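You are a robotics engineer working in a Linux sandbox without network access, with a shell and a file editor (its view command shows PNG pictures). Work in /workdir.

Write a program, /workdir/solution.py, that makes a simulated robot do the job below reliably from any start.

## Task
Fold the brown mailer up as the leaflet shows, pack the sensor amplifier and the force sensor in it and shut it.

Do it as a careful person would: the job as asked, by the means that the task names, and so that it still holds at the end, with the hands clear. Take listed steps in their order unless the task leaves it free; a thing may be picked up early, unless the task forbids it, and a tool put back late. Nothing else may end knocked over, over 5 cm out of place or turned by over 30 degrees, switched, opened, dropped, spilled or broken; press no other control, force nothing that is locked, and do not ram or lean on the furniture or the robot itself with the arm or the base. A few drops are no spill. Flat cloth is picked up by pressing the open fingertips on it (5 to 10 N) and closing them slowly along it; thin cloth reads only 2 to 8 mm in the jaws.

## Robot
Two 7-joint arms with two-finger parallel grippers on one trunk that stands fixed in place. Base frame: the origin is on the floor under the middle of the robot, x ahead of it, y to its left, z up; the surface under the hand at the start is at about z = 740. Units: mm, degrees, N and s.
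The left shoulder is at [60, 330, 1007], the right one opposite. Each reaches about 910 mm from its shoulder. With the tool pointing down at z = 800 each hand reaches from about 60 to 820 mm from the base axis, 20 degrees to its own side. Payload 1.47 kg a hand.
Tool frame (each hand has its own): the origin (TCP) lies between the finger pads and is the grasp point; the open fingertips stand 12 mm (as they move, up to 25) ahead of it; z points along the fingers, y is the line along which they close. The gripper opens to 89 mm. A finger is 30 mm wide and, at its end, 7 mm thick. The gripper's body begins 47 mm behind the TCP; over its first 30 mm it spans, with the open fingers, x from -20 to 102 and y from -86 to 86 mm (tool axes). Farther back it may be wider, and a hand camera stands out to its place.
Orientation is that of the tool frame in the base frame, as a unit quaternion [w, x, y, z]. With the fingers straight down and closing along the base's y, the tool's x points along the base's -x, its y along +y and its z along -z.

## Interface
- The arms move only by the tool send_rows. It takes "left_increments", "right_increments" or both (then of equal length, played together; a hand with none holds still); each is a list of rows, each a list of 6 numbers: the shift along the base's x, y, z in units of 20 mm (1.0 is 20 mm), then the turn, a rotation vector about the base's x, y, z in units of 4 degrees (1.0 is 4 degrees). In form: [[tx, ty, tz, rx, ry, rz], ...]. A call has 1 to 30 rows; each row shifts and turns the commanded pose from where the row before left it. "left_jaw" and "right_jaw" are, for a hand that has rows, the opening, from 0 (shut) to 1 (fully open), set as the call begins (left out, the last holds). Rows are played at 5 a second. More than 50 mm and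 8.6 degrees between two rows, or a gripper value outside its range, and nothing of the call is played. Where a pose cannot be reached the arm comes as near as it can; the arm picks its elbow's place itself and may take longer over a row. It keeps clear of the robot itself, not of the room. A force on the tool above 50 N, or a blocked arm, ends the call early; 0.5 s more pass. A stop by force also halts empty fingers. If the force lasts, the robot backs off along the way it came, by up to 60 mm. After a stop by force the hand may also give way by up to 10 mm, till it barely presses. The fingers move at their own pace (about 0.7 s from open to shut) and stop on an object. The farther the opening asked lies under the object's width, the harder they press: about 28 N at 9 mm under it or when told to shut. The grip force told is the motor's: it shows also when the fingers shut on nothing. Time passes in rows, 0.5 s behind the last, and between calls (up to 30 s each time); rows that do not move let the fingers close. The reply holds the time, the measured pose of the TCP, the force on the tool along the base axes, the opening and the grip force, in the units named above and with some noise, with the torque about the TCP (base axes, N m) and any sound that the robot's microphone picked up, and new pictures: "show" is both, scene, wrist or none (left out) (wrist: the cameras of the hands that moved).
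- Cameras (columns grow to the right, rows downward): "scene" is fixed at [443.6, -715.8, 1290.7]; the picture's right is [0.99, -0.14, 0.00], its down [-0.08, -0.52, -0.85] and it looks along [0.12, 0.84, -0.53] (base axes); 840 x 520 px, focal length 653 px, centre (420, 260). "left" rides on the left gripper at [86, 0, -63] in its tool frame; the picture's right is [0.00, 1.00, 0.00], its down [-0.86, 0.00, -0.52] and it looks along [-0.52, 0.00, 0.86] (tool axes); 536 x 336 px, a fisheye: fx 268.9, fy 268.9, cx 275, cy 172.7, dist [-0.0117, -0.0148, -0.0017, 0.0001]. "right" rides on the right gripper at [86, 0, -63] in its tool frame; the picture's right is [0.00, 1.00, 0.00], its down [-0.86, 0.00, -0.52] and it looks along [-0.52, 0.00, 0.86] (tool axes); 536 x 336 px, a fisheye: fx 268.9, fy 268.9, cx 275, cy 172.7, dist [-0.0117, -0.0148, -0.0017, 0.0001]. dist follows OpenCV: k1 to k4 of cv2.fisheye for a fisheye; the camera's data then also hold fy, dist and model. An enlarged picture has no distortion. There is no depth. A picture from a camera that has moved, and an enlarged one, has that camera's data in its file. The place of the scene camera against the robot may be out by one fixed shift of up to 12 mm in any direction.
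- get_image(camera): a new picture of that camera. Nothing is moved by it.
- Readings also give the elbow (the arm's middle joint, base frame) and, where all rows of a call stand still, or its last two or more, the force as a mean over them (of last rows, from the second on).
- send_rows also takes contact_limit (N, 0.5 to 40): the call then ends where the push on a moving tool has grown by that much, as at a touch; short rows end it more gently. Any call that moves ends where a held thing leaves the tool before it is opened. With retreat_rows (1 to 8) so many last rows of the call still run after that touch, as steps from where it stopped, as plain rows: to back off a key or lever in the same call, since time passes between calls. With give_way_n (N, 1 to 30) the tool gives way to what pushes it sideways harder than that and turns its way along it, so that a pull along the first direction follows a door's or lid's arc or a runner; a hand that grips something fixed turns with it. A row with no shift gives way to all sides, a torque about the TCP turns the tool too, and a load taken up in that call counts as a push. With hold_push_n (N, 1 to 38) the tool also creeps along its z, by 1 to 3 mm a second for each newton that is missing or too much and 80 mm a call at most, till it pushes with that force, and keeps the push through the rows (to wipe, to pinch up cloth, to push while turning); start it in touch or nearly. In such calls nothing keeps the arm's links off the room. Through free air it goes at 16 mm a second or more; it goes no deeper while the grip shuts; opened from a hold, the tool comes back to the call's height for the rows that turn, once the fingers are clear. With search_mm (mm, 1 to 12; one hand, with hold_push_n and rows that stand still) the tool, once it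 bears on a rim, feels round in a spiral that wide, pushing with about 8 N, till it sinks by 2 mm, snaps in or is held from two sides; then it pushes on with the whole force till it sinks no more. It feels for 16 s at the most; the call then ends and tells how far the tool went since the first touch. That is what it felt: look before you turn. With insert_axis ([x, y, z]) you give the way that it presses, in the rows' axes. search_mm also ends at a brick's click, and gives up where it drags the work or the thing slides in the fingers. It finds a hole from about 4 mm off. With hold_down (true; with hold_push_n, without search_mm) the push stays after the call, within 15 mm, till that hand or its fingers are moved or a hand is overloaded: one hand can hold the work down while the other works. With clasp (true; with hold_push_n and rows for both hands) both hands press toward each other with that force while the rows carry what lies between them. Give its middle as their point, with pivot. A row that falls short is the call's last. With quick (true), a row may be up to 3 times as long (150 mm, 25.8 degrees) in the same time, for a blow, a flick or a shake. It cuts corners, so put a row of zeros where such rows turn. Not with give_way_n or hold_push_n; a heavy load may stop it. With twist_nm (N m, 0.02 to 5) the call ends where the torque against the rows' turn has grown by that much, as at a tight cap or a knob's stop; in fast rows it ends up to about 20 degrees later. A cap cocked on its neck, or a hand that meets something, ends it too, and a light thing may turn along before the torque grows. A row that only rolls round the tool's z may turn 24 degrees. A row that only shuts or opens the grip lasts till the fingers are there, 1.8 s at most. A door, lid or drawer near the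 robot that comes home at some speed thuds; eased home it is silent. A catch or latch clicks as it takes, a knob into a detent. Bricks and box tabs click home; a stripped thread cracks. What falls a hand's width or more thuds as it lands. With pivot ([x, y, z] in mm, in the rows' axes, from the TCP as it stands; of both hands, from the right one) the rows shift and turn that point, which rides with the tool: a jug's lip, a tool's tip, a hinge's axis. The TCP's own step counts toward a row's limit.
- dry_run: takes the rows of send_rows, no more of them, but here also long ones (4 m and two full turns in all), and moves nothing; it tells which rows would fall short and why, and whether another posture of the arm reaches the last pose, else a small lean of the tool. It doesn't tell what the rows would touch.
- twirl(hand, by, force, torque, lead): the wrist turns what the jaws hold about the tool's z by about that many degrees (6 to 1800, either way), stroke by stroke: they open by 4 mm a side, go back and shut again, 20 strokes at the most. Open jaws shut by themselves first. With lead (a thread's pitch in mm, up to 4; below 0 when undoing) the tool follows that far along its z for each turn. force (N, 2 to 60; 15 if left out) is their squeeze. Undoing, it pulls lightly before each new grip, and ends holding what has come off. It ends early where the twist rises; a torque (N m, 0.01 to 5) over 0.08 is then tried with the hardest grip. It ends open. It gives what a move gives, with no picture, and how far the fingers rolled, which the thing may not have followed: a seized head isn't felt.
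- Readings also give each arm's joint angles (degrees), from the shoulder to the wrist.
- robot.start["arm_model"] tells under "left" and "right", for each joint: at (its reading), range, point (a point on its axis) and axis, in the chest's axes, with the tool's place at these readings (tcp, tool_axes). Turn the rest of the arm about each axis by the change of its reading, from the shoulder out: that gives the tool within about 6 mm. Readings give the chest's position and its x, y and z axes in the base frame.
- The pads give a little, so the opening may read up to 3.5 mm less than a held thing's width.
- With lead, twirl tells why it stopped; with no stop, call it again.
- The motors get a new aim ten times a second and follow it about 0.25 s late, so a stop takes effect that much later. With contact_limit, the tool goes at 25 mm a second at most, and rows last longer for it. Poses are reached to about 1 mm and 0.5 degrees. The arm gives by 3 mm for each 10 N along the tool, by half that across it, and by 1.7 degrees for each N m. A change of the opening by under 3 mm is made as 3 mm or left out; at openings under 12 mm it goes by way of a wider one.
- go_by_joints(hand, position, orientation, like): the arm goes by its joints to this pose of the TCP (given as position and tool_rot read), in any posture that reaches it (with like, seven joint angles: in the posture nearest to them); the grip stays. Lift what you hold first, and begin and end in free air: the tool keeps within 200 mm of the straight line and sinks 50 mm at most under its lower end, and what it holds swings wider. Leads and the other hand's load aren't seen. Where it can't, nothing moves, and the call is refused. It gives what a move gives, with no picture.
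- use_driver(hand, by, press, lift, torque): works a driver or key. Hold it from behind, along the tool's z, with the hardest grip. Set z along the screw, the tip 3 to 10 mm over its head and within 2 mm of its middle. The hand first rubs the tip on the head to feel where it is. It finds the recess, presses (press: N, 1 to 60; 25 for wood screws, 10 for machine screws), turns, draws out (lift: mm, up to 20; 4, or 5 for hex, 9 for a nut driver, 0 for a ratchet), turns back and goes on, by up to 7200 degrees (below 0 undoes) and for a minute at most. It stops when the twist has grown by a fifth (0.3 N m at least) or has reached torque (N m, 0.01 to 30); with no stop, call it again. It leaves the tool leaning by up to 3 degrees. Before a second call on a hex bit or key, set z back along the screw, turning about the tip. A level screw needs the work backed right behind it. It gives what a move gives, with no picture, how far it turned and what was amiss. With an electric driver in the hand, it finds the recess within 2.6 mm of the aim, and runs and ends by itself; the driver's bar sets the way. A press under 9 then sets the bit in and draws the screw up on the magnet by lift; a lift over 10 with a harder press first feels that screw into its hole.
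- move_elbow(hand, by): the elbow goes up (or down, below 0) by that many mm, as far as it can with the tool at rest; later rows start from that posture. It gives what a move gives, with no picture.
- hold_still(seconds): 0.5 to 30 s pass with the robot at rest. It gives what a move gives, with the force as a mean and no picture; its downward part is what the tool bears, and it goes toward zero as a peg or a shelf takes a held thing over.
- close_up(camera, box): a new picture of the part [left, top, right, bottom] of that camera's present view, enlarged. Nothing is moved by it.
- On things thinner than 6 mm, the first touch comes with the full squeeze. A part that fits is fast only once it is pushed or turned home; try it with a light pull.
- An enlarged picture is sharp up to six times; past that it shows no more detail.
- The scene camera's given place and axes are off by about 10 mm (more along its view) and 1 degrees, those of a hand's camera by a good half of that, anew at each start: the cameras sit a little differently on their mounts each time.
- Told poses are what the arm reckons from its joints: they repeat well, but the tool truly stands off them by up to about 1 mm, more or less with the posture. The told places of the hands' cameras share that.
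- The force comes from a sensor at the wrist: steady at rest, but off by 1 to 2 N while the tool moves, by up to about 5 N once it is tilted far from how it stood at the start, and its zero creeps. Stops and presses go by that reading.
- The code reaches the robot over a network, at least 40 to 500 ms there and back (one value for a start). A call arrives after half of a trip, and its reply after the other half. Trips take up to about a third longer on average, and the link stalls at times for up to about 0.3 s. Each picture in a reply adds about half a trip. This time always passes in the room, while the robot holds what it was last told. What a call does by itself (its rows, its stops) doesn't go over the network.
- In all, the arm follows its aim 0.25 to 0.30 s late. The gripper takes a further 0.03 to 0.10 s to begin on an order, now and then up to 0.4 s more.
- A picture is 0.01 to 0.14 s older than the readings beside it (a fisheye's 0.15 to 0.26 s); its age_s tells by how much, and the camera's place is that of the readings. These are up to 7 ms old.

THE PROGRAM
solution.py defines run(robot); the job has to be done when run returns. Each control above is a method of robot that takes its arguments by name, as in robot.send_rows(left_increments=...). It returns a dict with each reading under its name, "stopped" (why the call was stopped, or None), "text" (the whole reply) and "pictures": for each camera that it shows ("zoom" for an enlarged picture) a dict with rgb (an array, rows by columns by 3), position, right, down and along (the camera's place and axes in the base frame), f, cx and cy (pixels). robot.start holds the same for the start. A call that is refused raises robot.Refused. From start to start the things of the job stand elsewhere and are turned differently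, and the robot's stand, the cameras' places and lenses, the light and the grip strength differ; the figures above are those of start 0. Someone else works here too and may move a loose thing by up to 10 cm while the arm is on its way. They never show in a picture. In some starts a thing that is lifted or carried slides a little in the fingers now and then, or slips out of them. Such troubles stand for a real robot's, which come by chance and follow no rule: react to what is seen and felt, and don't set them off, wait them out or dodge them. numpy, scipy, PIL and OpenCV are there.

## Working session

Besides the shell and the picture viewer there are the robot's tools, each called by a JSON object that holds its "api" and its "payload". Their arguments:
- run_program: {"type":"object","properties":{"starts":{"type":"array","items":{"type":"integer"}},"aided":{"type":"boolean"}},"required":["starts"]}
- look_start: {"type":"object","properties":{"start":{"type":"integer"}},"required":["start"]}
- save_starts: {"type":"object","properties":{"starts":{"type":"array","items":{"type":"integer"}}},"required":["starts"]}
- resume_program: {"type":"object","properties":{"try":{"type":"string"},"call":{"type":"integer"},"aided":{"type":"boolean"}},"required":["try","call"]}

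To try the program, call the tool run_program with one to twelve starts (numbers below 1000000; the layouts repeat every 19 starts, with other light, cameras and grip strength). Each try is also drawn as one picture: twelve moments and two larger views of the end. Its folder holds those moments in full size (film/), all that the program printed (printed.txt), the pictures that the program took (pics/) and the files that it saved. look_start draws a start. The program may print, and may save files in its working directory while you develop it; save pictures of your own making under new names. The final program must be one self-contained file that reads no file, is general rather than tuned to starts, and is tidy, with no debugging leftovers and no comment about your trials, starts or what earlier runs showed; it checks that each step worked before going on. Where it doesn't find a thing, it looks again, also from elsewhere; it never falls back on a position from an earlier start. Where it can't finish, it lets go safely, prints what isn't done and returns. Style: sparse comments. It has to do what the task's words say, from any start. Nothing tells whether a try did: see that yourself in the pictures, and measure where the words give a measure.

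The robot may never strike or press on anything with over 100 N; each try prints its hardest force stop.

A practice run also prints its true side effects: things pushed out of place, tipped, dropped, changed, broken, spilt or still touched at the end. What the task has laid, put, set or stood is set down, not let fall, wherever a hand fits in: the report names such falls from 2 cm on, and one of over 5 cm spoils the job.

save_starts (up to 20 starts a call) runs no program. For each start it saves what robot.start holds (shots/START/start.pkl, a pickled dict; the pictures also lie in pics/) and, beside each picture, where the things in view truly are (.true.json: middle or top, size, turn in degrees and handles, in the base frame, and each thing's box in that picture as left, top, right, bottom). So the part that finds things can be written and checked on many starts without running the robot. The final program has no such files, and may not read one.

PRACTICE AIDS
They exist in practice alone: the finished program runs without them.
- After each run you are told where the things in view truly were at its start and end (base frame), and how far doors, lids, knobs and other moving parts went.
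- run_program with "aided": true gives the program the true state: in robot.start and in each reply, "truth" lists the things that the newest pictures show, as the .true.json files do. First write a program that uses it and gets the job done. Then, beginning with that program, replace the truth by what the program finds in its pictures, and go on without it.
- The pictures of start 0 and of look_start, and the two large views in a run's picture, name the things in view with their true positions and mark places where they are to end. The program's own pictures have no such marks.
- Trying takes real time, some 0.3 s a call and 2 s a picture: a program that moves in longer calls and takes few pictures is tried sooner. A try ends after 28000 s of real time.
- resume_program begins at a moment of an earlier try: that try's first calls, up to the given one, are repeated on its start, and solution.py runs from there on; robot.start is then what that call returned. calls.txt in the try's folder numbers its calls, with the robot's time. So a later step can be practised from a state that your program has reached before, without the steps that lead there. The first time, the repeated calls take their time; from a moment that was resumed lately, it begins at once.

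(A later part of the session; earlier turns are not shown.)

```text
truly, parts that move: brown mailer right inner wall turns from 90 (shut) to 0 (open) degrees: -0 at the start, -0 to 110.2 on the way, 92.4 at the end; brown mailer right wall top turns from 90 (shut) to 0 (open) degrees: -0 at the start, -0 to 88 on the way, 86.8 at the end; brown mailer right outer wall turns from 90 (shut) to 0 (open) degrees: 0 at the start, -2.9 to 90.4 on the way, 89.5 at the end; brown mailer right front ear turns from 90 (shut) to 0 (open) degrees: 0 at the start, -5.6 to 141.6 on the way, 89.4 at the end; brown mailer right back ear turns from 90 (shut) to 0 (open) degrees: 0 at the start, 0 to 143.7 on the way, 89.4 at the end; brown mailer right lid wing turns from 90 (shut) to 0 (open) degrees: 0 at the start, -0.4 to 151.7 on the way, 89 at the end; brown mailer front wall turns from 90 (shut) to 0 (open) degrees: 0 at the start, -33.7 to 142.8 on the way, 89.2 at the end; brown mailer back wall turns from 90 (shut) to 0 (open) degrees: 0 at the start, 0 to 91.3 on the way, 91.2 at the end
The mailer is folded, packed and shut.

start 30: the program ran to its end; ended at 514 s after 287 calls; force stops 0; side effects: none; picture: runs/055_start30/film.png
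truly, at the start (base frame, mm): brown mailer middle [491.0, -58.0, 741.0], turned -91.0 degrees; sensor amplifier middle [613.0, 186.0, 748.0], turned 150.0 degrees; brown mailer inside top [495.0, -58.0, 742.0], turned -91.0 degrees; force sensor middle [622.0, -273.0, 749.0], turned -30.0 degrees; brown mailer left inner wall middle [494.0, 114.0, 741.0], turned to -0.0 degrees (shut 90.0, open 0.0); brown mailer left wall top middle [493.0, 83.0, 741.0], turned to -0.0 degrees (shut 90.0, open 0.0); brown mailer left outer wall middle [493.0, 52.0, 741.0], turned to -0.0 degrees (shut 90.0, open 0.0); brown mailer left front ear middle [419.0, 41.0, 741.0], turned to -0.0 degrees (shut 90.0, open 0.0); brown mailer left back ear middle [566.0, 39.0, 741.0], turned to 0.0 degrees (shut 90.0, open 0.0); brown mailer left lid wing middle [642.0, 33.0, 741.0], turned to 0.0 degrees (shut 90.0, open 0.0); brown mailer front wall middle [416.0, -57.0, 741.0], turned to 0.0 degrees (shut 90.0, open 0.0); brown mailer back wall middle [566.0, -59.0, 741.0], turned to -0.0 degrees (shut 90.0, open 0.0); brown mailer lid middle [640.0, -61.0, 741.0], turned to -0.0 degrees (shut 90.0, open 0.0); red bridge middle [528.0, 380.0, 745.0], turned -75.0 degrees; end cap middle [623.0, 350.0, 747.0], turned -90.0 degrees; lobed disc middle [543.0, -694.0, 745.0], turned -70.0 degrees
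truly, at the end (base frame, mm): brown mailer middle [466.0, -63.0, 741.0], turned -90.0 degrees; sensor amplifier middle [435.0, 320.0, 748.0], turned 180.0 degrees; brown mailer inside top [470.0, -63.0, 742.0], turned -90.0 degrees; force sensor middle [652.0, -264.0, 749.0], turned -36.0 degrees; brown mailer right lid wing middle [533.0, -156.0, 842.0], turned to 1.2 degrees (shut 90.0, open 0.0); brown mailer right inner wall middle [467.0, -164.0, 798.0], turned to 67.8 degrees (shut 90.0, open 0.0); brown mailer right wall top middle [467.0, -188.0, 782.0], turned to 40.8 degrees (shut 90.0, open 0.0); brown mailer right outer wall middle [467.0, -166.0, 760.0], turned to 41.0 degrees (shut 90.0, open 0.0); brown mailer right back ear middle [499.0, -144.0, 771.0], turned to 82.2 degrees (shut 90.0, open 0.0); brown mailer right front ear middle [438.0, -144.0, 770.0], turned to 82.7 degrees (shut 90.0, open 0.0); brown mailer tuck flap middle [546.0, -62.0, 911.0], turned to 0.8 degrees (shut 90.0, open 0.0); brown mailer lid middle [532.0, -62.0, 842.0], turned to -0.5 degrees (shut 90.0, open 0.0); brown mailer front wall middle [417.0, -63.0, 769.0], turned to 85.0 degrees (shut 90.0, open 0.0); brown mailer back wall middle [518.0, -62.0, 770.0], turned to 78.7 degrees (shut 90.0, open 0.0); brown mailer left lid wing middle [532.0, 32.0, 842.0], turned to -0.0 degrees (shut 90.0, open 0.0); brown mailer left inner wall middle [465.0, 109.0, 741.0], turned to -0.0 degrees (shut 90.0, open 0.0)
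truly, parts that move: brown mailer left inner wall turns from 90 (shut) to 0 (open) degrees: -0 at the start, -0 to -0 on the way, -0 at the end; brown mailer left wall top turns from 90 (shut) to 0 (open) degrees: -0 at the start, -0 to 2.5 on the way, 0.7 at the end; brown mailer left outer wall turns from 90 (shut) to 0 (open) degrees: -0 at the start, -3.4 to 11.4 on the way, -0 at the end; brown mailer left front ear turns from 90 (shut) to 0 (open) degrees: -0 at the start, -5.1 to 144.8 on the way, 82.4 at the end; brown mailer left back ear turns from 90 (shut) to 0 (open) degrees: 0 at the start, -0.8 to 145.5 on the way, 82.4 at the end; brown mailer left lid wing turns from 90 (shut) to 0 (open) degrees: 0 at the start, -0.3 to 0 on the way, -0 at the end; brown mailer front wall turns from 90 (shut) to 0 (open) degrees: 0 at the start, -33.8 to 142.3 on the way, 85 at the end; brown mailer back wall turns from 90 (shut) to 0 (open) degrees: -0 at the start, -0 to 88.8 on the way, 78.7 at the end
Stopped because the right wall's tab would not click in. Not done: rolling the side walls over; packing the amplifier and the force sensor; folding the lid's wings and tuck; shutting the lid.

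start 31: the program ran to its end; ended at 622 s after 356 calls; force stops 0; side effects: none; picture: runs/055_start31/film.png
truly, at the start (base frame, mm): brown mailer middle [432.0, -19.0, 741.0], turned -77.0 degrees; sensor amplifier middle [646.0, 254.0, 748.0], turned 34.0 degrees; brown mailer inside top [436.0, -18.0, 742.0], turned -77.0 degrees; force sensor middle [668.0, -140.0, 749.0], turned -80.0 degrees; brown mailer right inner wall middle [471.0, -186.0, 741.0], turned to -0.0 degrees (shut 90.0, open 0.0); brown mailer right wall top middle [464.0, -156.0, 741.0], turned to -0.0 degrees (shut 90.0, open 0.0); brown mailer right outer wall middle [457.0, -126.0, 741.0], turned to -0.0 degrees (shut 90.0, open 0.0); brown mailer right back ear middle [525.0, -98.0, 741.0], turned to 0.0 degrees (shut 90.0, open 0.0); brown mailer right front ear middle [383.0, -131.0, 741.0], turned to -0.0 degrees (shut 90.0, open 0.0); brown mailer right lid wing middle [599.0, -76.0, 741.0], turned to 0.0 degrees (shut 90.0, open 0.0); brown mailer left inner wall middle [392.0, 149.0, 741.0], turned to -0.0 degrees (shut 90.0, open 0.0); brown mailer left wall top middle [399.0, 119.0, 741.0], turned to -0.0 degrees (shut 90.0, open 0.0); brown mailer back wall middle [505.0, -2.0, 741.0], turned to -0.0 degrees (shut 90.0, open 0.0); brown mailer front wall middle [359.0, -36.0, 741.0], turned to 0.0 degrees (shut 90.0, open 0.0); brown mailer left back ear middle [481.0, 94.0, 741.0], turned to 0.0 degrees (shut 90.0, open 0.0); brown mailer left lid wing middle [556.0, 107.0, 741.0], turned to 0.0 degrees (shut 90.0, open 0.0)
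truly, at the end (base frame, mm): brown mailer middle [470.0, -113.0, 741.0], turned -86.0 degrees; sensor amplifier middle [434.0, 325.0, 748.0], turned 0.0 degrees; brown mailer inside top [474.0, -113.0, 742.0], turned -86.0 degrees; force sensor middle [697.0, -170.0, 749.0], turned -112.0 degrees; brown mailer right lid wing middle [540.0, -202.0, 843.0], turned to 1.2 degrees (shut 90.0, open 0.0); brown mailer right inner wall middle [476.0, -203.0, 802.0], turned to 67.5 degrees (shut 90.0, open 0.0); brown mailer right wall top middle [477.0, -229.0, 789.0], turned to 38.6 degrees (shut 90.0, open 0.0); brown mailer right outer wall middle [476.0, -211.0, 764.0], turned to 51.6 degrees (shut 90.0, open 0.0); brown mailer right front ear middle [446.0, -195.0, 770.0], turned to 82.5 degrees (shut 90.0, open 0.0); brown mailer right back ear middle [507.0, -192.0, 771.0], turned to 80.9 degrees (shut 90.0, open 0.0); brown mailer tuck flap middle [548.0, -108.0, 912.0], turned to 1.0 degrees (shut 90.0, open 0.0); brown mailer lid middle [535.0, -109.0, 842.0], turned to -0.5 degrees (shut 90.0, open 0.0); brown mailer front wall middle [421.0, -116.0, 769.0], turned to 84.3 degrees (shut 90.0, open 0.0); brown mailer back wall middle [521.0, -110.0, 770.0], turned to 79.5 degrees (shut 90.0, open 0.0); brown mailer left lid wing middle [529.0, -15.0, 842.0], turned to 0.0 degrees (shut 90.0, open 0.0); brown mailer left front ear middle [436.0, -34.0, 770.0], turned to 82.5 degrees (shut 90.0, open 0.0)
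truly, parts that move: brown mailer right inner wall turns from 90 (shut) to 0 (open) degrees: -0 at the start, -0 to 113.9 on the way, 67.5 at the end; brown mailer right wall top turns from 90 (shut) to 0 (open) degrees: -0 at the start, -0 to 81.4 on the way, 38.6 at the end; brown mailer right outer wall turns from 90 (shut) to 0 (open) degrees: -0 at the start, -3.1 to 90.4 on the way, 51.6 at the end; brown mailer right back ear turns from 90 (shut) to 0 (open) degrees: 0 at the start, 0 to 142.2 on the way, 80.9 at the end; brown mailer right front ear turns from 90 (shut) to 0 (open) degrees: -0 at the start, -4.2 to 144.8 on the way, 82.5 at the end; brown mailer right lid wing turns from 90 (shut) to 0 (open) degrees: 0 at the start, 0 to 1.5 on the way, 1.2 at the end; brown mailer left inner wall turns from 90 (shut) to 0 (open) degrees: -0 at the start, -0.1 to -0 on the way, -0.1 at the end; brown mailer left wall top turns from 90 (shut) to 0 (open) degrees: -0 at the start, -0 to 2.2 on the way, 0.6 at the end
Stopped because the right wall's tab would not click in. Not done: rolling the side walls over; packing the amplifier and the force sensor; folding the lid's wings and tuck; shutting the lid.

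start 32: the program ran to its end; ended at 881 s after 498 calls; force stops 0; side effects: none; picture: runs/055_start32/film.png
truly, at the start (base frame, mm): brown mailer middle [543.0, -50.0, 741.0], turned -55.0 degrees; sensor amplifier middle [538.0, 203.0, 748.0], turned -30.0 degrees; brown mailer inside top [547.0, -48.0, 742.0], turned -55.0 degrees; force sensor middle [700.0, -214.0, 750.0], turned -178.0 degrees; brown mailer right front ear middle [540.0, -173.0, 741.0], turned to -0.0 degrees (shut 90.0, open 0.0); brown mailer left inner wall middle [445.0, 90.0, 741.0], turned to -0.0 degrees (shut 90.0, open 0.0); brown mailer right inner wall middle [642.0, -191.0, 741.0], turned to -0.0 degrees (shut 90.0, open 0.0); brown mailer right wall top middle [625.0, -166.0, 741.0], turned to -0.0 degrees (shut 90.0, open 0.0); brown mailer right outer wall middle [607.0, -140.0, 741.0], turned to -0.0 degrees (shut 90.0, open 0.0); brown mailer left wall top middle [462.0, 65.0, 741.0], turned to -0.0 degrees (shut 90.0, open 0.0); brown mailer front wall middle [482.0, -93.0, 741.0], turned to -0.0 degrees (shut 90.0, open 0.0); brown mailer left back ear middle [547.0, 72.0, 741.0], turned to 0.0 degrees (shut 90.0, open 0.0); brown mailer left outer wall middle [480.0, 40.0, 741.0], turned to -0.0 degrees (shut 90.0, open 0.0); brown mailer left lid wing middle [612.0, 112.0, 741.0], turned to 0.0 degrees (shut 90.0, open 0.0); red bridge middle [528.0, 380.0, 745.0], turned -75.0 degrees; brown mailer left front ear middle [427.0, -12.0, 741.0], turned to -0.0 degrees (shut 90.0, open 0.0)
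truly, at the end (base frame, mm): brown mailer left wall top middle [465.0, 18.0, 799.0], turned to 93.7 degrees (shut 90.0, open 0.0); brown mailer right wall top middle [464.0, -139.0, 799.0], turned to 86.6 degrees (shut 90.0, open 0.0); brown mailer right outer wall middle [464.0, -142.0, 770.0], turned to 89.5 degrees (shut 90.0, open 0.0); brown mailer right lid wing middle [465.0, -133.0, 775.0], turned to 89.0 degrees (shut 90.0, open 0.0); brown mailer right inner wall middle [464.0, -136.0, 771.0], turned to 92.6 degrees (shut 90.0, open 0.0); brown mailer left outer wall middle [465.0, 21.0, 770.0], turned to 89.5 degrees (shut 90.0, open 0.0); brown mailer left lid wing middle [466.0, 12.0, 775.0], turned to 89.0 degrees (shut 90.0, open 0.0); brown mailer left inner wall middle [465.0, 15.0, 770.0], turned to 85.6 degrees (shut 90.0, open 0.0); brown mailer lid middle [465.0, -61.0, 797.0], turned to 91.5 degrees (shut 90.0, open 0.0); brown mailer back wall middle [510.0, -61.0, 770.0], turned to 91.2 degrees (shut 90.0, open 0.0); brown mailer front wall middle [418.0, -60.0, 769.0], turned to 89.2 degrees (shut 90.0, open 0.0); red bridge middle [528.0, 380.0, 745.0], turned -75.0 degrees; end cap middle [623.0, 350.0, 747.0], turned -90.0 degrees; drive cover middle [598.0, -579.0, 749.0], turned -115.0 degrees
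truly, parts that move: brown mailer right front ear turns from 90 (shut) to 0 (open) degrees: -0 at the start, -4.9 to 143.7 on the way, 89.4 at the end; brown mailer left inner wall turns from 90 (shut) to 0 (open) degrees: -0 at the start, -0 to 105.9 on the way, 85.6 at the end; brown mailer right inner wall turns from 90 (shut) to 0 (open) degrees: -0 at the start, -0 to 108.9 on the way, 92.6 at the end; brown mailer right wall top turns from 90 (shut) to 0 (open) degrees: -0 at the start, -0 to 88.1 on the way, 86.6 at the end; brown mailer right outer wall turns from 90 (shut) to 0 (open) degrees: -0 at the start, -2.8 to 90.5 on the way, 89.5 at the end; brown mailer left wall top turns from 90 (shut) to 0 (open) degrees: -0 at the start, -0 to 102.9 on the way, 93.7 at the end; brown mailer front wall turns from 90 (shut) to 0 (open) degrees: -0 at the start, -33.6 to 142.2 on the way, 89.2 at the end; brown mailer left back ear turns from 90 (shut) to 0 (open) degrees: 0 at the start, -0.9 to 143.3 on the way, 89.4 at the end
The mailer is folded, packed and shut.

start 33: the program ran to its end; ended at 870 s after 446 calls; force stops 1, the hardest at 51 N; side effects: none; picture: runs/055_start33/film.png
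truly, at the start (base frame, mm): brown mailer middle [519.0, 22.0, 741.0], turned -115.0 degrees; sensor amplifier middle [659.0, 177.0, 750.0], turned -135.0 degrees; brown mailer inside top [522.0, 20.0, 742.0], turned -115.0 degrees; force sensor middle [761.0, -186.0, 749.0], turned 150.0 degrees; lobed disc middle [593.0, -694.0, 745.0], turned -70.0 degrees; brass cam middle [582.0, -777.0, 751.0], turned -117.0 degrees; brown mailer left front ear middle [493.0, 141.0, 741.0], turned to -0.0 degrees (shut 90.0, open 0.0); brown mailer front wall middle [451.0, 53.0, 741.0], turned to -0.0 degrees (shut 90.0, open 0.0); drive cover middle [648.0, -579.0, 749.0], turned -115.0 degrees; output flange middle [683.0, -700.0, 767.0], turned -90.0 degrees; brown mailer left outer wall middle [565.0, 122.0, 741.0], turned to -0.0 degrees (shut 90.0, open 0.0); brown mailer left wall top middle [578.0, 150.0, 741.0], turned to -0.0 degrees (shut 90.0, open 0.0); cam bearing middle [653.0, -775.0, 745.0], turned -90.0 degrees; brown mailer left inner wall middle [591.0, 178.0, 741.0], turned to -0.0 degrees (shut 90.0, open 0.0); drive housing middle [623.0, -900.0, 783.0], turned -90.0 degrees; red bridge middle [578.0, 380.0, 745.0], turned -75.0 degrees
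truly, at the end (base frame, mm): brown mailer middle [473.0, -56.0, 741.0], turned -91.0 degrees; sensor amplifier middle [474.0, -20.0, 750.0], turned 179.0 degrees; force sensor middle [471.0, -85.0, 751.0], turned 144.0 degrees; brown mailer tuck flap middle [442.0, -56.0, 864.0], turned to 73.1 degrees (shut 90.0, open 0.0); brown mailer left lid wing middle [476.0, 16.0, 824.0], turned to 91.8 degrees (shut 90.0, open 0.0); brown mailer left wall top middle [474.0, 23.0, 799.0], turned to 87.8 degrees (shut 90.0, open 0.0); brown mailer lid middle [492.0, -56.0, 836.0], turned to 34.3 degrees (shut 90.0, open 0.0); brown mailer left outer wall middle [474.0, 25.0, 770.0], turned to 89.5 degrees (shut 90.0, open 0.0); brown mailer right inner wall middle [472.0, -132.0, 771.0], turned to 94.3 degrees (shut 90.0, open 0.0); brown mailer front wall middle [427.0, -55.0, 769.0], turned to 89.3 degrees (shut 90.0, open 0.0); red bridge middle [578.0, 380.0, 745.0], turned -75.0 degrees; end cap middle [673.0, 350.0, 747.0], turned -90.0 degrees; end cap middle [673.0, 405.0, 747.0], turned -90.0 degrees
truly, parts that move: brown mailer left front ear turns from 90 (shut) to 0 (open) degrees: -0 at the start, -4.9 to 145.2 on the way, 89.4 at the end; brown mailer front wall turns from 90 (shut) to 0 (open) degrees: -0 at the start, -33.5 to 141.9 on the way, 89.3 at the end; brown mailer left outer wall turns from 90 (shut) to 0 (open) degrees: -0 at the start, -2.9 to 90.4 on the way, 89.5 at the end; brown mailer left wall top turns from 90 (shut) to 0 (open) degrees: -0 at the start, -0 to 103.7 on the way, 87.8 at the end; brown mailer left inner wall turns from 90 (shut) to 0 (open) degrees: -0 at the start, -0 to 105.3 on the way, 91.5 at the end; brown mailer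 right inner wall turns from 90 (shut) to 0 (open) degrees: -0 at the start, -0 to 106.9 on the way, 94.3 at the end; brown mailer right wall top turns from 90 (shut) to 0 (open) degrees: -0 at the start, -0 to 87.4 on the way, 84.9 at the end; brown mailer right outer wall turns from 90 (shut) to 0 (open) degrees: -0 at the start, -3 to 90.4 on the way, 89.5 at the end
Stopped because a hand ran into something. Not done: shutting the lid.

start 34: the program ran to its end; ended at 575 s after 326 calls; force stops 0; side effects: none; picture: runs/055_start34/film.png
truly, at the start (base frame, mm): brown mailer middle [475.0, 71.0, 741.0], turned -112.0 degrees; sensor amplifier middle [699.0, 256.0, 748.0], turned -108.0 degrees; brown mailer inside top [479.0, 70.0, 742.0], turned -112.0 degrees; force sensor middle [594.0, -208.0, 749.0], turned -155.0 degrees; brown mailer right inner wall middle [412.0, -89.0, 741.0], turned to -0.0 degrees (shut 90.0, open 0.0); brown mailer right wall top middle [423.0, -60.0, 741.0], turned to -0.0 degrees (shut 90.0, open 0.0); brown mailer right outer wall middle [435.0, -31.0, 741.0], turned to -0.0 degrees (shut 90.0, open 0.0); brown mailer right back ear middle [507.0, -47.0, 741.0], turned to 0.0 degrees (shut 90.0, open 0.0); brown mailer right lid wing middle [579.0, -71.0, 741.0], turned to 0.0 degrees (shut 90.0, open 0.0); brown mailer right front ear middle [371.0, 7.0, 741.0], turned to -0.0 degrees (shut 90.0, open 0.0); brown mailer back wall middle [545.0, 43.0, 741.0], turned to -0.0 degrees (shut 90.0, open 0.0); brown mailer left front ear middle [443.0, 189.0, 741.0], turned to -0.0 degrees (shut 90.0, open 0.0); brown mailer lid middle [613.0, 16.0, 741.0], turned to -0.0 degrees (shut 90.0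, open 0.0); brown mailer front wall middle [406.0, 98.0, 741.0], turned to 0.0 degrees (shut 90.0, open 0.0); brown mailer left wall top middle [527.0, 202.0, 741.0], turned to -0.0 degrees (shut 90.0, open 0.0); brown mailer left outer wall middle [515.0, 173.0, 741.0], turned to -0.0 degrees (shut 90.0, open 0.0)
truly, at the end (base frame, mm): brown mailer middle [475.0, -83.0, 741.0], turned -90.0 degrees; sensor amplifier middle [699.0, 256.0, 748.0], turned -108.0 degrees; brown mailer inside top [479.0, -83.0, 742.0], turned -90.0 degrees; force sensor middle [655.0, -234.0, 749.0], turned -168.0 degrees; brown mailer right lid wing middle [541.0, -176.0, 842.0], turned to 1.2 degrees (shut 90.0, open 0.0); brown mailer right inner wall middle [475.0, -184.0, 798.0], turned to 67.3 degrees (shut 90.0, open 0.0); brown mailer right wall top middle [475.0, -208.0, 781.0], turned to 40.9 degrees (shut 90.0, open 0.0); brown mailer right outer wall middle [475.0, -185.0, 760.0], turned to 40.9 degrees (shut 90.0, open 0.0); brown mailer right back ear middle [507.0, -164.0, 771.0], turned to 81.7 degrees (shut 90.0, open 0.0); brown mailer tuck flap middle [555.0, -82.0, 911.0], turned to 0.9 degrees (shut 90.0, open 0.0); brown mailer lid middle [541.0, -82.0, 842.0], turned to -0.5 degrees (shut 90.0, open 0.0); brown mailer front wall middle [426.0, -83.0, 769.0], turned to 85.2 degrees (shut 90.0, open 0.0); brown mailer back wall middle [527.0, -82.0, 770.0], turned to 78.7 degrees (shut 90.0, open 0.0); brown mailer left lid wing middle [541.0, 11.0, 842.0], turned to -0.0 degrees (shut 90.0, open 0.0); brown mailer left inner wall middle [474.0, 89.0, 741.0], turned to -0.2 degrees (shut 90.0, open 0.0); brown mailer left back ear middle [507.0, -1.0, 771.0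], turned to 80.2 degrees (shut 90.0, open 0.0)
truly, parts that move: brown mailer right inner wall turns from 90 (shut) to 0 (open) degrees: -0 at the start, -0 to 113.6 on the way, 67.3 at the end; brown mailer right wall top turns from 90 (shut) to 0 (open) degrees: -0 at the start, -0 to 82.7 on the way, 40.9 at the end; brown mailer right outer wall turns from 90 (shut) to 0 (open) degrees: -0 at the start, -3.3 to 90.4 on the way, 40.9 at the end; brown mailer right back ear turns from 90 (shut) to 0 (open) degrees: 0 at the start, 0 to 144.1 on the way, 81.7 at the end; brown mailer right lid wing turns from 90 (shut) to 0 (open) degrees: 0 at the start, 0 to 1.5 on the way, 1.2 at the end; brown mailer right front ear turns from 90 (shut) to 0 (open) degrees: -0 at the start, -5.5 to 141.8 on the way, 80.8 at the end; brown mailer back wall turns from 90 (shut) to 0 (open) degrees: -0 at the start, -0 to 89.4 on the way, 78.7 at the end; brown mailer left front ear turns from 90 (shut) to 0 (open) degrees: -0 at the start, -5.6 to 141.9 on the way, 80.6 at the end
Stopped because the right wall's tab would not click in. Not done: rolling the side walls over; packing the amplifier and the force sensor; folding the lid's wings and tuck; shutting the lid.

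start 35: the program ran to its end; ended at 601 s after 373 calls; force stops 0; side effects: none; picture: runs/055_start35/film.png
truly, at the start (base frame, mm): brown mailer middle [488.0, -111.0, 741.0], turned -111.0 degrees; sensor amplifier middle [635.0, 189.0, 748.0], turned -123.0 degrees; brown mailer inside top [492.0, -112.0, 742.0], turned -111.0 degrees; force sensor middle [664.0, -219.0, 751.0], turned -12.0 degrees; brown mailer right inner wall middle [426.0, -271.0, 741.0], turned to -0.0 degrees (shut 90.0, open 0.0); brown mailer right wall top middle [437.0, -242.0, 741.0], turned to -0.0 degrees (shut 90.0, open 0.0); brown mailer right back ear middle [521.0, -229.0, 741.0], turned to 0.0 degrees (shut 90.0, open 0.0); brown mailer right outer wall middle [448.0, -213.0, 741.0], turned to 0.0 degrees (shut 90.0, open 0.0); brown mailer right lid wing middle [593.0, -253.0, 741.0], turned to 0.0 degrees (shut 90.0, open 0.0); brown mailer right front ear middle [384.0, -176.0, 741.0], turned to 0.0 degrees (shut 90.0, open 0.0); brown mailer back wall middle [558.0, -138.0, 741.0], turned to -0.0 degrees (shut 90.0, open 0.0); brown mailer left inner wall middle [551.0, 49.0, 741.0], turned to -0.0 degrees (shut 90.0, open 0.0); brown mailer left wall top middle [540.0, 21.0, 741.0], turned to -0.0 degrees (shut 90.0, open 0.0); brown mailer lid middle [627.0, -165.0, 741.0], turned to -0.0 degrees (shut 90.0, open 0.0); brown mailer left front ear middle [456.0, 7.0, 741.0], turned to -0.0 degrees (shut 90.0, open 0.0); brown mailer left outer wall middle [528.0, -8.0, 741.0], turned to -0.0 degrees (shut 90.0, open 0.0)
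truly, at the end (base frame, mm): brown mailer middle [473.0, -99.0, 741.0], turned -89.0 degrees; sensor amplifier middle [450.0, 320.0, 748.0], turned -180.0 degrees; brown mailer inside top [477.0, -99.0, 742.0], turned -89.0 degrees; force sensor middle [684.0, -204.0, 749.0], turned -18.0 degrees; brown mailer right lid wing middle [542.0, -191.0, 842.0], turned to 1.3 degrees (shut 90.0, open 0.0); brown mailer right inner wall middle [476.0, -194.0, 801.0], turned to 69.8 degrees (shut 90.0, open 0.0); brown mailer right wall top middle [477.0, -219.0, 786.0], turned to 36.3 degrees (shut 90.0, open 0.0); brown mailer right outer wall middle [476.0, -200.0, 763.0], turned to 47.8 degrees (shut 90.0, open 0.0); brown mailer right front ear middle [446.0, -181.0, 770.0], turned to 81.2 degrees (shut 90.0, open 0.0); brown mailer right back ear middle [508.0, -179.0, 772.0], turned to 82.4 degrees (shut 90.0, open 0.0); brown mailer tuck flap middle [554.0, -97.0, 911.0], turned to 0.4 degrees (shut 90.0, open 0.0); brown mailer lid middle [540.0, -98.0, 842.0], turned to -0.3 degrees (shut 90.0, open 0.0); brown mailer front wall middle [425.0, -101.0, 769.0], turned to 84.2 degrees (shut 90.0, open 0.0); brown mailer back wall middle [525.0, -98.0, 770.0], turned to 78.5 degrees (shut 90.0, open 0.0); brown mailer left lid wing middle [538.0, -4.0, 842.0], turned to -0.0 degrees (shut 90.0, open 0.0); brown mailer left back ear middle [504.0, -17.0, 772.0], turned to 81.1 degrees (shut 90.0, open 0.0)
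truly, parts that move: brown mailer right inner wall turns from 90 (shut) to 0 (open) degrees: -0 at the start, -0 to 117.9 on the way, 69.8 at the end; brown mailer right wall top turns from 90 (shut) to 0 (open) degrees: -0 at the start, -0 to 76.1 on the way, 36.3 at the end; brown mailer right back ear turns from 90 (shut) to 0 (open) degrees: 0 at the start, 0 to 143.8 on the way, 82.4 at the end; brown mailer right outer wall turns from 90 (shut) to 0 (open) degrees: 0 at the start, -3.2 to 90.4 on the way, 47.8 at the end; brown mailer right lid wing turns from 90 (shut) to 0 (open) degrees: 0 at the start, 0 to 1.5 on the way, 1.3 at the end; brown mailer right front ear turns from 90 (shut) to 0 (open) degrees: 0 at the start, -4.3 to 142.7 on the way, 81.2 at the end; brown mailer back wall turns from 90 (shut) to 0 (open) degrees: -0 at the start, -0 to 89.2 on the way, 78.5 at the end; brown mailer left inner wall turns from 90 (shut) to 0 (open) degrees: -0 at the start, -0.1 to -0 on the way, -0.1 at the end
Stopped because the right wall's tab would not click in. Not done: rolling the side walls over; packing the amplifier and the force sensor; folding the lid's wings and tuck; shutting the lid.

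start 36: the program ran to its end; ended at 564 s after 343 calls; force stops 2, the hardest at 61 N; side effects: none; picture: runs/055_start36/film.png
truly, at the start (base frame, mm): brown mailer middle [517.0, 63.0, 741.0], turned -96.0 degrees; sensor amplifier middle [739.0, 337.0, 748.0], turned -39.0 degrees; brown mailer inside top [521.0, 63.0, 742.0], turned -96.0 degrees; force sensor middle [666.0, -116.0, 749.0], turned 62.0 degrees; brown mailer right inner wall middle [500.0, -108.0, 741.0], turned to -0.0 degrees (shut 90.0, open 0.0); brown mailer right wall top middle [503.0, -78.0, 741.0], turned to -0.0 degrees (shut 90.0, open 0.0); brown mailer right front ear middle [435.0, -28.0, 741.0], turned to -0.0 degrees (shut 90.0, open 0.0); brown mailer right outer wall middle [506.0, -46.0, 741.0], turned to -0.0 degrees (shut 90.0, open 0.0); brown mailer right back ear middle [580.0, -42.0, 741.0], turned to 0.0 degrees (shut 90.0, open 0.0); brown mailer front wall middle [443.0, 70.0, 741.0], turned to 0.0 degrees (shut 90.0, open 0.0); brown mailer right lid wing middle [657.0, -45.0, 741.0], turned to 0.0 degrees (shut 90.0, open 0.0); brown mailer back wall middle [592.0, 56.0, 741.0], turned to -0.0 degrees (shut 90.0, open 0.0); brown mailer lid middle [665.0, 48.0, 741.0], turned to -0.0 degrees (shut 90.0, open 0.0); brown mailer left front ear middle [454.0, 168.0, 741.0], turned to -0.0 degrees (shut 90.0, open 0.0)
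truly, at the end (base frame, mm): brown mailer middle [470.0, -77.0, 741.0], turned -89.0 degrees; sensor amplifier middle [630.0, 332.0, 748.0], turned -114.0 degrees; brown mailer inside top [474.0, -76.0, 742.0], turned -89.0 degrees; force sensor middle [683.0, -170.0, 749.0], turned 44.0 degrees; brown mailer right lid wing middle [543.0, -169.0, 841.0], turned to 1.2 degrees (shut 90.0, open 0.0); brown mailer right wall top middle [472.0, -193.0, 789.0], turned to 35.7 degrees (shut 90.0, open 0.0); brown mailer right inner wall middle [471.0, -167.0, 802.0], turned to 70.4 degrees (shut 90.0, open 0.0); brown mailer right outer wall middle [472.0, -175.0, 764.0], turned to 51.6 degrees (shut 90.0, open 0.0); brown mailer right front ear middle [442.0, -158.0, 770.0], turned to 82.0 degrees (shut 90.0, open 0.0); brown mailer right back ear middle [505.0, -158.0, 772.0], turned to 80.5 degrees (shut 90.0, open 0.0); brown mailer tuck flap middle [560.0, -75.0, 909.0], turned to 0.5 degrees (shut 90.0, open 0.0); brown mailer lid middle [542.0, -75.0, 841.0], turned to -0.5 degrees (shut 90.0, open 0.0); brown mailer front wall middle [421.0, -77.0, 769.0], turned to 83.9 degrees (shut 90.0, open 0.0); brown mailer back wall middle [523.0, -76.0, 769.0], turned to 75.6 degrees (shut 90.0, open 0.0); brown mailer left lid wing middle [540.0, 18.0, 841.0], turned to -0.0 degrees (shut 90.0, open 0.0); brown mailer left inner wall middle [467.0, 95.0, 741.0], turned to -0.1 degrees (shut 90.0, open 0.0)
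truly, parts that move: brown mailer right inner wall turns from 90 (shut) to 0 (open) degrees: -0 at the start, -0 to 118.3 on the way, 70.4 at the end; brown mailer right wall top turns from 90 (shut) to 0 (open) degrees: -0 at the start, -0 to 80.5 on the way, 35.7 at the end; brown mailer right front ear turns from 90 (shut) to 0 (open) degrees: -0 at the start, -5 to 144.3 on the way, 82 at the end; brown mailer right outer wall turns from 90 (shut) to 0 (open) degrees: -0 at the start, -3.1 to 90.4 on the way, 51.6 at the end; brown mailer right back ear turns from 90 (shut) to 0 (open) degrees: 0 at the start, 0 to 142 on the way, 80.5 at the end; brown mailer front wall turns from 90 (shut) to 0 (open) degrees: 0 at the start, -34.1 to 142.3 on the way, 83.9 at the end; brown mailer right lid wing turns from 90 (shut) to 0 (open) degrees: 0 at the start, 0 to 1.5 on the way, 1.2 at the end; brown mailer back wall turns from 90 (shut) to 0 (open) degrees: -0 at the start, -0 to 89.4 on the way, 75.6 at the end
Stopped because the right wall's tab would not click in. Not done: rolling the side walls over; packing the amplifier and the force sensor; folding the lid's wings and tuck; shutting the lid.

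start 37: the program ran to its end; ended at 589 s after 344 calls; force stops 1, the hardest at 50 N; side effects: none; picture: runs/055_start37/film.png
truly, at the start (base frame, mm): brown mailer middle [481.0, -159.0, 741.0], turned -55.0 degrees; sensor amplifier middle [522.0, 115.0, 748.0], turned 167.0 degrees; brown mailer inside top [485.0, -157.0, 742.0], turned -55.0 degrees; force sensor middle [650.0, -327.0, 749.0], turned 60.0 degrees; brown mailer left inner wall middle [384.0, -18.0, 741.0], turned to -0.0 degrees (shut 90.0, open 0.0); brown mailer right front ear middle [477.0, -282.0, 741.0], turned to -0.0 degrees (shut 90.0, open 0.0); brown mailer front wall middle [420.0, -202.0, 741.0], turned to 0.0 degrees (shut 90.0, open 0.0); brown mailer left wall top middle [401.0, -43.0, 741.0], turned to -0.0 degrees (shut 90.0, open 0.0); brown mailer left outer wall middle [419.0, -69.0, 741.0], turned to -0.0 degrees (shut 90.0, open 0.0); brown mailer left back ear middle [486.0, -37.0, 741.0], turned to 0.0 degrees (shut 90.0, open 0.0); brown mailer right outer wall middle [544.0, -250.0, 741.0], turned to -0.0 degrees (shut 90.0, open 0.0); brown mailer right wall top middle [562.0, -276.0, 741.0], turned to -0.0 degrees (shut 90.0, open 0.0); brown mailer left lid wing middle [551.0, 3.0, 741.0], turned to 0.0 degrees (shut 90.0, open 0.0); brown mailer right inner wall middle [579.0, -301.0, 741.0], turned to -0.0 degrees (shut 90.0, open 0.0); brown mailer left front ear middle [365.0, -120.0, 741.0], turned to -0.0 degrees (shut 90.0, open 0.0); red bridge middle [478.0, 280.0, 745.0], turned -75.0 degrees
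truly, at the end (base frame, mm): brown mailer middle [470.0, -165.0, 741.0], turned -88.0 degrees; sensor amplifier middle [420.0, 380.0, 748.0], turned -180.0 degrees; brown mailer inside top [474.0, -165.0, 742.0], turned -88.0 degrees; force sensor middle [659.0, -321.0, 749.0], turned 59.0 degrees; brown mailer right lid wing middle [540.0, -257.0, 842.0], turned to 1.2 degrees (shut 90.0, open 0.0); brown mailer right inner wall middle [473.0, -263.0, 800.0], turned to 65.3 degrees (shut 90.0, open 0.0); brown mailer right wall top middle [474.0, -288.0, 784.0], turned to 42.1 degrees (shut 90.0, open 0.0); brown mailer right outer wall middle [473.0, -267.0, 761.0], turned to 44.3 degrees (shut 90.0, open 0.0); brown mailer right back ear middle [505.0, -245.0, 772.0], turned to 82.3 degrees (shut 90.0, open 0.0); brown mailer tuck flap middle [551.0, -163.0, 911.0], turned to 0.4 degrees (shut 90.0, open 0.0); brown mailer lid middle [537.0, -163.0, 842.0], turned to -0.2 degrees (shut 90.0, open 0.0); brown mailer front wall middle [420.0, -167.0, 769.0], turned to 83.4 degrees (shut 90.0, open 0.0); brown mailer back wall middle [522.0, -164.0, 769.0], turned to 78.2 degrees (shut 90.0, open 0.0); brown mailer left lid wing middle [534.0, -69.0, 842.0], turned to 0.1 degrees (shut 90.0, open 0.0); brown mailer left back ear middle [499.0, -83.0, 772.0], turned to 81.7 degrees (shut 90.0, open 0.0); brown mailer left front ear middle [437.0, -85.0, 770.0], turned to 80.8 degrees (shut 90.0, open 0.0)
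truly, parts that move: brown mailer left inner wall turns from 90 (shut) to 0 (open) degrees: -0 at the start, -0 to 0.1 on the way, -0 at the end; brown mailer right front ear turns from 90 (shut) to 0 (open) degrees: -0 at the start, -4.3 to 142.8 on the way, 80.4 at the end; brown mailer front wall turns from 90 (shut) to 0 (open) degrees: 0 at the start, -34.7 to 141.6 on the way, 83.4 at the end; brown mailer left wall top turns from 90 (shut) to 0 (open) degrees: -0 at the start, -0 to 2.4 on the way, 0.6 at the end; brown mailer left outer wall turns from 90 (shut) to 0 (open) degrees: -0 at the start, -2.8 to 11.2 on the way, 0.6 at the end; brown mailer left back ear turns from 90 (shut) to 0 (open) degrees: 0 at the start, -1.2 to 144.6 on the way, 81.7 at the end; brown mailer right outer wall turns from 90 (shut) to 0 (open) degrees: -0 at the start, -2.8 to 90.4 on the way, 44.3 at the end; brown mailer right wall top turns from 90 (shut) to 0 (open) degrees: -0 at the start, -0 to 85.2 on the way, 42.1 at the end
Stopped because the right wall's tab would not click in. Not done: rolling the side walls over; packing the amplifier and the force sensor; folding the lid's wings and tuck; shutting the lid.
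```

```bash
cd /workdir && for k in 30 34 37; do echo "--- $k"; sed -n '/== 3/,/== 4/p' runs/055_start$k/dev.txt | cut -c1-150 | head -24; done; for k in 20 3 28 32 33; do echo "--- $k"; sed -n '/== 3/,/== 4/p' runs/055_start$k/dev.txt | grep "slid\|click\|seat" | cut -c1-90; done
```

```text
--- 30
== 3 roll_sides #171 t330 gap 83 slack 157
#177 [468.2 -53.   -1.1] err [-0.6  0.9 -0.1] q0.99 back 84/83 lid -1/-0
     Rfe 83 Rwing 2
#180 [468.2 -53.   -1.1] err [-0.6  0.9 -0.2] q0.99 back 84/83 lid -1/-0
   slid R [ 3.2 -77.6 25.7] F[ 0.7 -4.7 16. ] w6.4
   seat R [ -2.7 -64.5 52.2] F[-3. 2.2 15.3] w0.0
   seat R [ -2.6 -63.5 51.9] F[-3. 2.9 16.8] w0.0
   seat R [ -2.3 -62.7 51.8] F[-5.1 2.6 21. ] w0.0
   seat R [ -2.2 -62.2 51.5] F[-5.1 2.8 25. ] w0.0
   seat R [ -1.8 -61.1 51.2] F[-4.7 2.9 29. ] w0.0
    other folds [('right outer', 87, 42), ('right top', 90, 29), ('right inner', 90, 80), ('lid', -6, -6)] [60.3 59.6 88.5]
#215 [467.8 -56.3  -0.1] err [-1.9 -0.3  0.1] q0.88 right outer 42/40 right top 29/44 right inner 80/65 lid -6
   slid R [ 2.8 -77.3 27.7] F[-0.4 -5.2 18.8] w6.4
   seat R [ -2.6 -63.9 53.4] F[-2.3 2.9 14. ] w0.0
   seat R [ -2.3 -62.6 52.9] F[-3.2 3. 17.3] w0.0
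   seat R [ -2.3 -61.8 52.4] F[-3.4 3.6 22. ] w0.0
   seat R [ -2.1 -61. 52.2] F[-4.4 3.3 25.8] w0.0
   seat R [ -1.9 -59.9 52. ] F[-3.9 3.6 29.4] w0.0
    other folds [('right outer', 89, 40), ('right top', 90, 89), ('right inner', 90, 89), ('lid', -7, -7)] [58.1 60.5 70.9]
#249 [465.7 -59.1   0.5] err [-2.  -0.1  0.3] q0.71 right outer 40/40 right top 89/42 right inner 89/66 lid -7
   slid R [ 2.9 -77.4 25.9] F[-0. -4.7 14.8] w6.4
   seat R [ -3.3 -64.4 55. ] F[-1.2 3.1 12.1] w0.0
   seat R [ -3.2 -63.4 54.5] F[-2.1 3.4 17.4] w0.0
   seat R [ -2.7 -61.8 53.9] F[-3.1 4.5 20.9] w0.0
--- 34
== 3 roll_sides #208 t388 gap 84 slack 154
#214 [472.4 -53.2  -0.5] err [ 0.4  0.8 -0.5] q1.03 back 84/83 lid -1/-0
     Rfe 81 Rwing 2
#217 [472.5 -53.3  -0.5] err [ 0.5  0.6 -0.5] q1.02 back 84/83 lid -1/-0
   slid R [ 2.9 -77. 25.7] F[-0.7 -5. 15.1] w6.4
   seat R [ -3. -64.1 55.2] F[-2.8 1.5 13.6] w0.0
   seat R [ -2.9 -63.4 55.1] F[-3.1 2.3 17.4] w0.0
   seat R [ -2.7 -61.1 54.4] F[-4.5 3.2 21.6] w0.0
   seat R [ -2.4 -59.6 54. ] F[-4.2 4. 24.7] w0.0
   seat R [ -2.3 -58. 53. ] F[-4.8 5.3 30.9] w0.0
    other folds [('right outer', 81, 45), ('right top', 90, 88), ('right inner', 90, 89), ('lid', -6, -7)] [60.  56.1 74.4]
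#252 [471.3 -61.5  -0.2] err [-0.1 -0.5 -0.1] q0.74 right outer 45/44 right top 88/42 right inner 89/64 lid -7
   slid R [ 2.2 -77.5 29.3] F[-3.6 -6.5 24.2] w6.4
   seat R [ -3.4 -66.6 54.9] F[-1.8 0.9 5.1] w0.0
   seat R [ -3.3 -61.9 53.4] F[-4.2 3.4 17.7] w0.0
   seat R [ -3.2 -60.7 52.8] F[-5.1 4.9 21.2] w0.0
   seat R [ -2.9 -59.2 52.1] F[-5.8 6. 25.1] w0.0
   seat R [ -2.9 -57.8 51.3] F[-5.9 6.2 28.7] w0.0
    other folds [('right outer', 91, 52), ('right top', 90, 84), ('right inner', 90, 85), ('lid', -7, -7)] [51.7 54.5 67.5]
#286 [473.1 -79.9   0. ] err [-0.9  0.1  0. ] q0.67 right outer 52/52 right top 84/40 right inner 85/66 lid -7
   slid R [ 3.8 -76.4 20.3] F[-4.9 -7.1 36.6] w6.4
   seat R [ -2.2 -64.4 54.9] F[-2.6 0.8 14.2] w0.0
   seat R [ -2.1 -63.9 54.5] F[-2.8 1.1 17.4] w0.0
   seat R [ -2.1 -62. 54. ] F[-4.1 2.2 21.6] w0.0
--- 37
== 3 roll_sides #231 t415 gap 84 slack 140
#237 [ 470.2 -113.5   -0.2] err [1.2 0.9 0.2] q0.97 back 85/84 lid -1/-0
     Rfe 80 Rwing 2
#240 [ 470.3 -113.6   -0.2] err [1.2 0.9 0.1] q0.97 back 85/84 lid -1/-0
   slid R [ 3. -77.6 27.9] F[-0.3 -6.3 19.7] w6.3
   seat R [ -2.7 -63.5 54.2] F[-0.8 1.9 12.8] w0.0
   seat R [ -2.4 -61.6 53.3] F[-2.1 3.9 17.4] w0.0
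   seat R [ -2.3 -60.4 52.4] F[-4. 4.4 21.3] w0.0
   seat R [ -2.2 -59.2 51.8] F[-4.6 4.9 27.2] w0.0
   seat R [ -1.9 -57.9 51.3] F[-5.6 6.2 28.7] w0.0
    other folds [('right outer', 71, 52), ('right top', 86, 75), ('right inner', 86, 75), ('lid', -5, -5)] [49.3 68.9 85.2]
#275 [ 470.1 -133.6    0.5] err [-0.6  0.4  0.3] q0.85 right outer 52/51 right top 75/42 right inner 75/63 lid -5
     Rfe 82
   slid R [ 2.4 -77.7 27.7] F[-1.7 -4.8 19.9] w6.3
   seat R [ -2.5 -65. 55.2] F[-0.3 1.8 13.3] w0.0
   seat R [ -2.2 -63.9 54.7] F[-1.8 2.5 17.2] w0.0
   seat R [ -2.3 -62.6 54.2] F[-2.8 3.7 21.1] w0.0
   seat R [ -2.1 -60.9 53.5] F[-4.2 5.1 26.8] w0.0
   seat R [ -2. -59.6 53.1] F[-3.6 6. 28.8] w0.0
    other folds [('right outer', 92, 48), ('right top', 90, 88), ('right inner', 90, 89), ('lid', -8, -8)] [55.7 53.7 68.2]
#309 [ 468.8 -145.3    1. ] err [-1.2  0.3  0.1] q0.68 right outer 48/48 right top 88/42 right inner 89/64 lid -8
   slid R [ 3.3 -77.5 28. ] F[ 0.7 -3.7 16.6] w6.3
  #333 row 2 (right hand): the force on the tool passed its limit at 50 N (the readings are from after the
    other folds [('right outer', 92, 43), ('right top', 90, 90), ('right inner', 90, 90), ('lid', -11, -11)] [53.8 54.9 68.1]
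--- 20
   slid R [ 3.7 -77.9 22.7] F[ -4.6 -12.2 41.2] w6.7
  #209 heard: click
   slid L [ 2.4 77.4 29.3] F[-0.8 8.5 19.3] w6.7
  #248 heard: click
   seat L [-2.7 66.2 49.3] F[-4. 3.1 14.3] w0.0
--- 3
   slid R [ 2.4 -78.4 26.6] F[-1.6 -8.4 21.1] w6.8
  #203 heard: click
   seat R [ -2.7 -65.7 48.6] F[-3.3 -1. 13.8] w0.0
   slid L [ 2.3 77.3 29.4] F[-3. 9.4 23.1] w6.8
  #240 heard: click
   seat L [-2.8 67.4 49.4] F[-2.5 2.9 14.9] w0.0
--- 28
   slid R [ 2.1 -77.4 23. ] F[ 0.4 -2.4 11.7] w6.3
   seat R [ -3.3 -65.1 54.7] F[-2.3 2. 13.6] w0.0
   seat R [ -3.3 -63.8 54.4] F[-3.1 2.6 17.5] w0.0
   seat R [ -2.8 -63.1 53.9] F[-5.3 3.2 21.9] w0.0
   seat R [ -2.9 -62.1 53.5] F[-4.4 3.8 25.6] w0.0
   seat R [ -2.6 -60.6 53.2] F[-5.9 5. 29.2] w0.0
   slid R [ 2.9 -77.6 19.9] F[ 1.2 -4.8 26.7] w6.3
   seat R [ -3.7 -66.9 50.8] F[-3.6 -0.9 12.9] w0.0
   seat R [ -3.5 -66.9 50.5] F[-4.7 -1.9 17.2] w0.0
   seat R [ -3.3 -66.7 50.3] F[-5.7 -2.6 21.2] w0.0
   seat R [ -2.9 -66.1 50.1] F[-6.8 -3.6 25.8] w0.0
   seat R [ -2.6 -65.8 50. ] F[-6.2 -3.9 29.7] w0.0
  #368 heard: click
   slid R [ 3.7 -77.4 20.4] F[-2.6 -3.8 32.7] w6.3
  #402 heard: click
   slid L [ 3.2 77.5 23.5] F[-2.8 11.7 30.2] w6.6
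--- 32
   slid R [ 2.9 -77.7 23.8] F[ 0.8 -4.6 10.3] w6.7
   seat R [ -2.8 -64.8 54.9] F[-1.5 1.8 12.6] w0.0
   seat R [ -2.9 -63.5 54.7] F[-3. 2.3 17.1] w0.0
   seat R [ -2.6 -62.2 54.2] F[-3.1 3. 20.3] w0.0
   seat R [ -2.5 -60.7 53.7] F[-4.1 4.3 24.2] w0.0
   seat R [ -2.3 -59.5 53.3] F[-4.5 4.4 28.4] w0.0
   slid R [ 3.3 -77.3 19.8] F[-1. -6.6 30.4] w6.7
   seat R [ -2.3 -66.8 50.6] F[-1.9 -2.2 12.4] w0.0
   seat R [ -2.2 -66.6 50.3] F[-3.1 -3.2 17.1] w0.0
   seat R [ -2. -66.4 50.1] F[-4.3 -4.1 21.4] w0.0
   seat R [ -1.8 -66. 50. ] F[-5.1 -4.9 28.1] w0.0
  #333 heard: click
   seat R [ -1.6 -65.6 49.8] F[-5.6 -5.2 30.1] w0.0
  #363 heard: click
   slid L [ 3.5 77.4 20.3] F[-1.9 10.5 29.7] w6.7
--- 33
   slid R [ 2.7 -77.8 28.7] F[-4. -9.4 25.8] w6.5
   seat R [ -2.3 -66.7 50.2] F[-3.5 -2.4 13.9] w0.0
  #228 heard: click
   seat R [ -2. -66.4 49.9] F[-4.6 -2.7 18. ] w0.0
  #258 heard: click
   slid L [ 2.4 78.2 29.1] F[-2.9 9.1 22.3] w6.8
```

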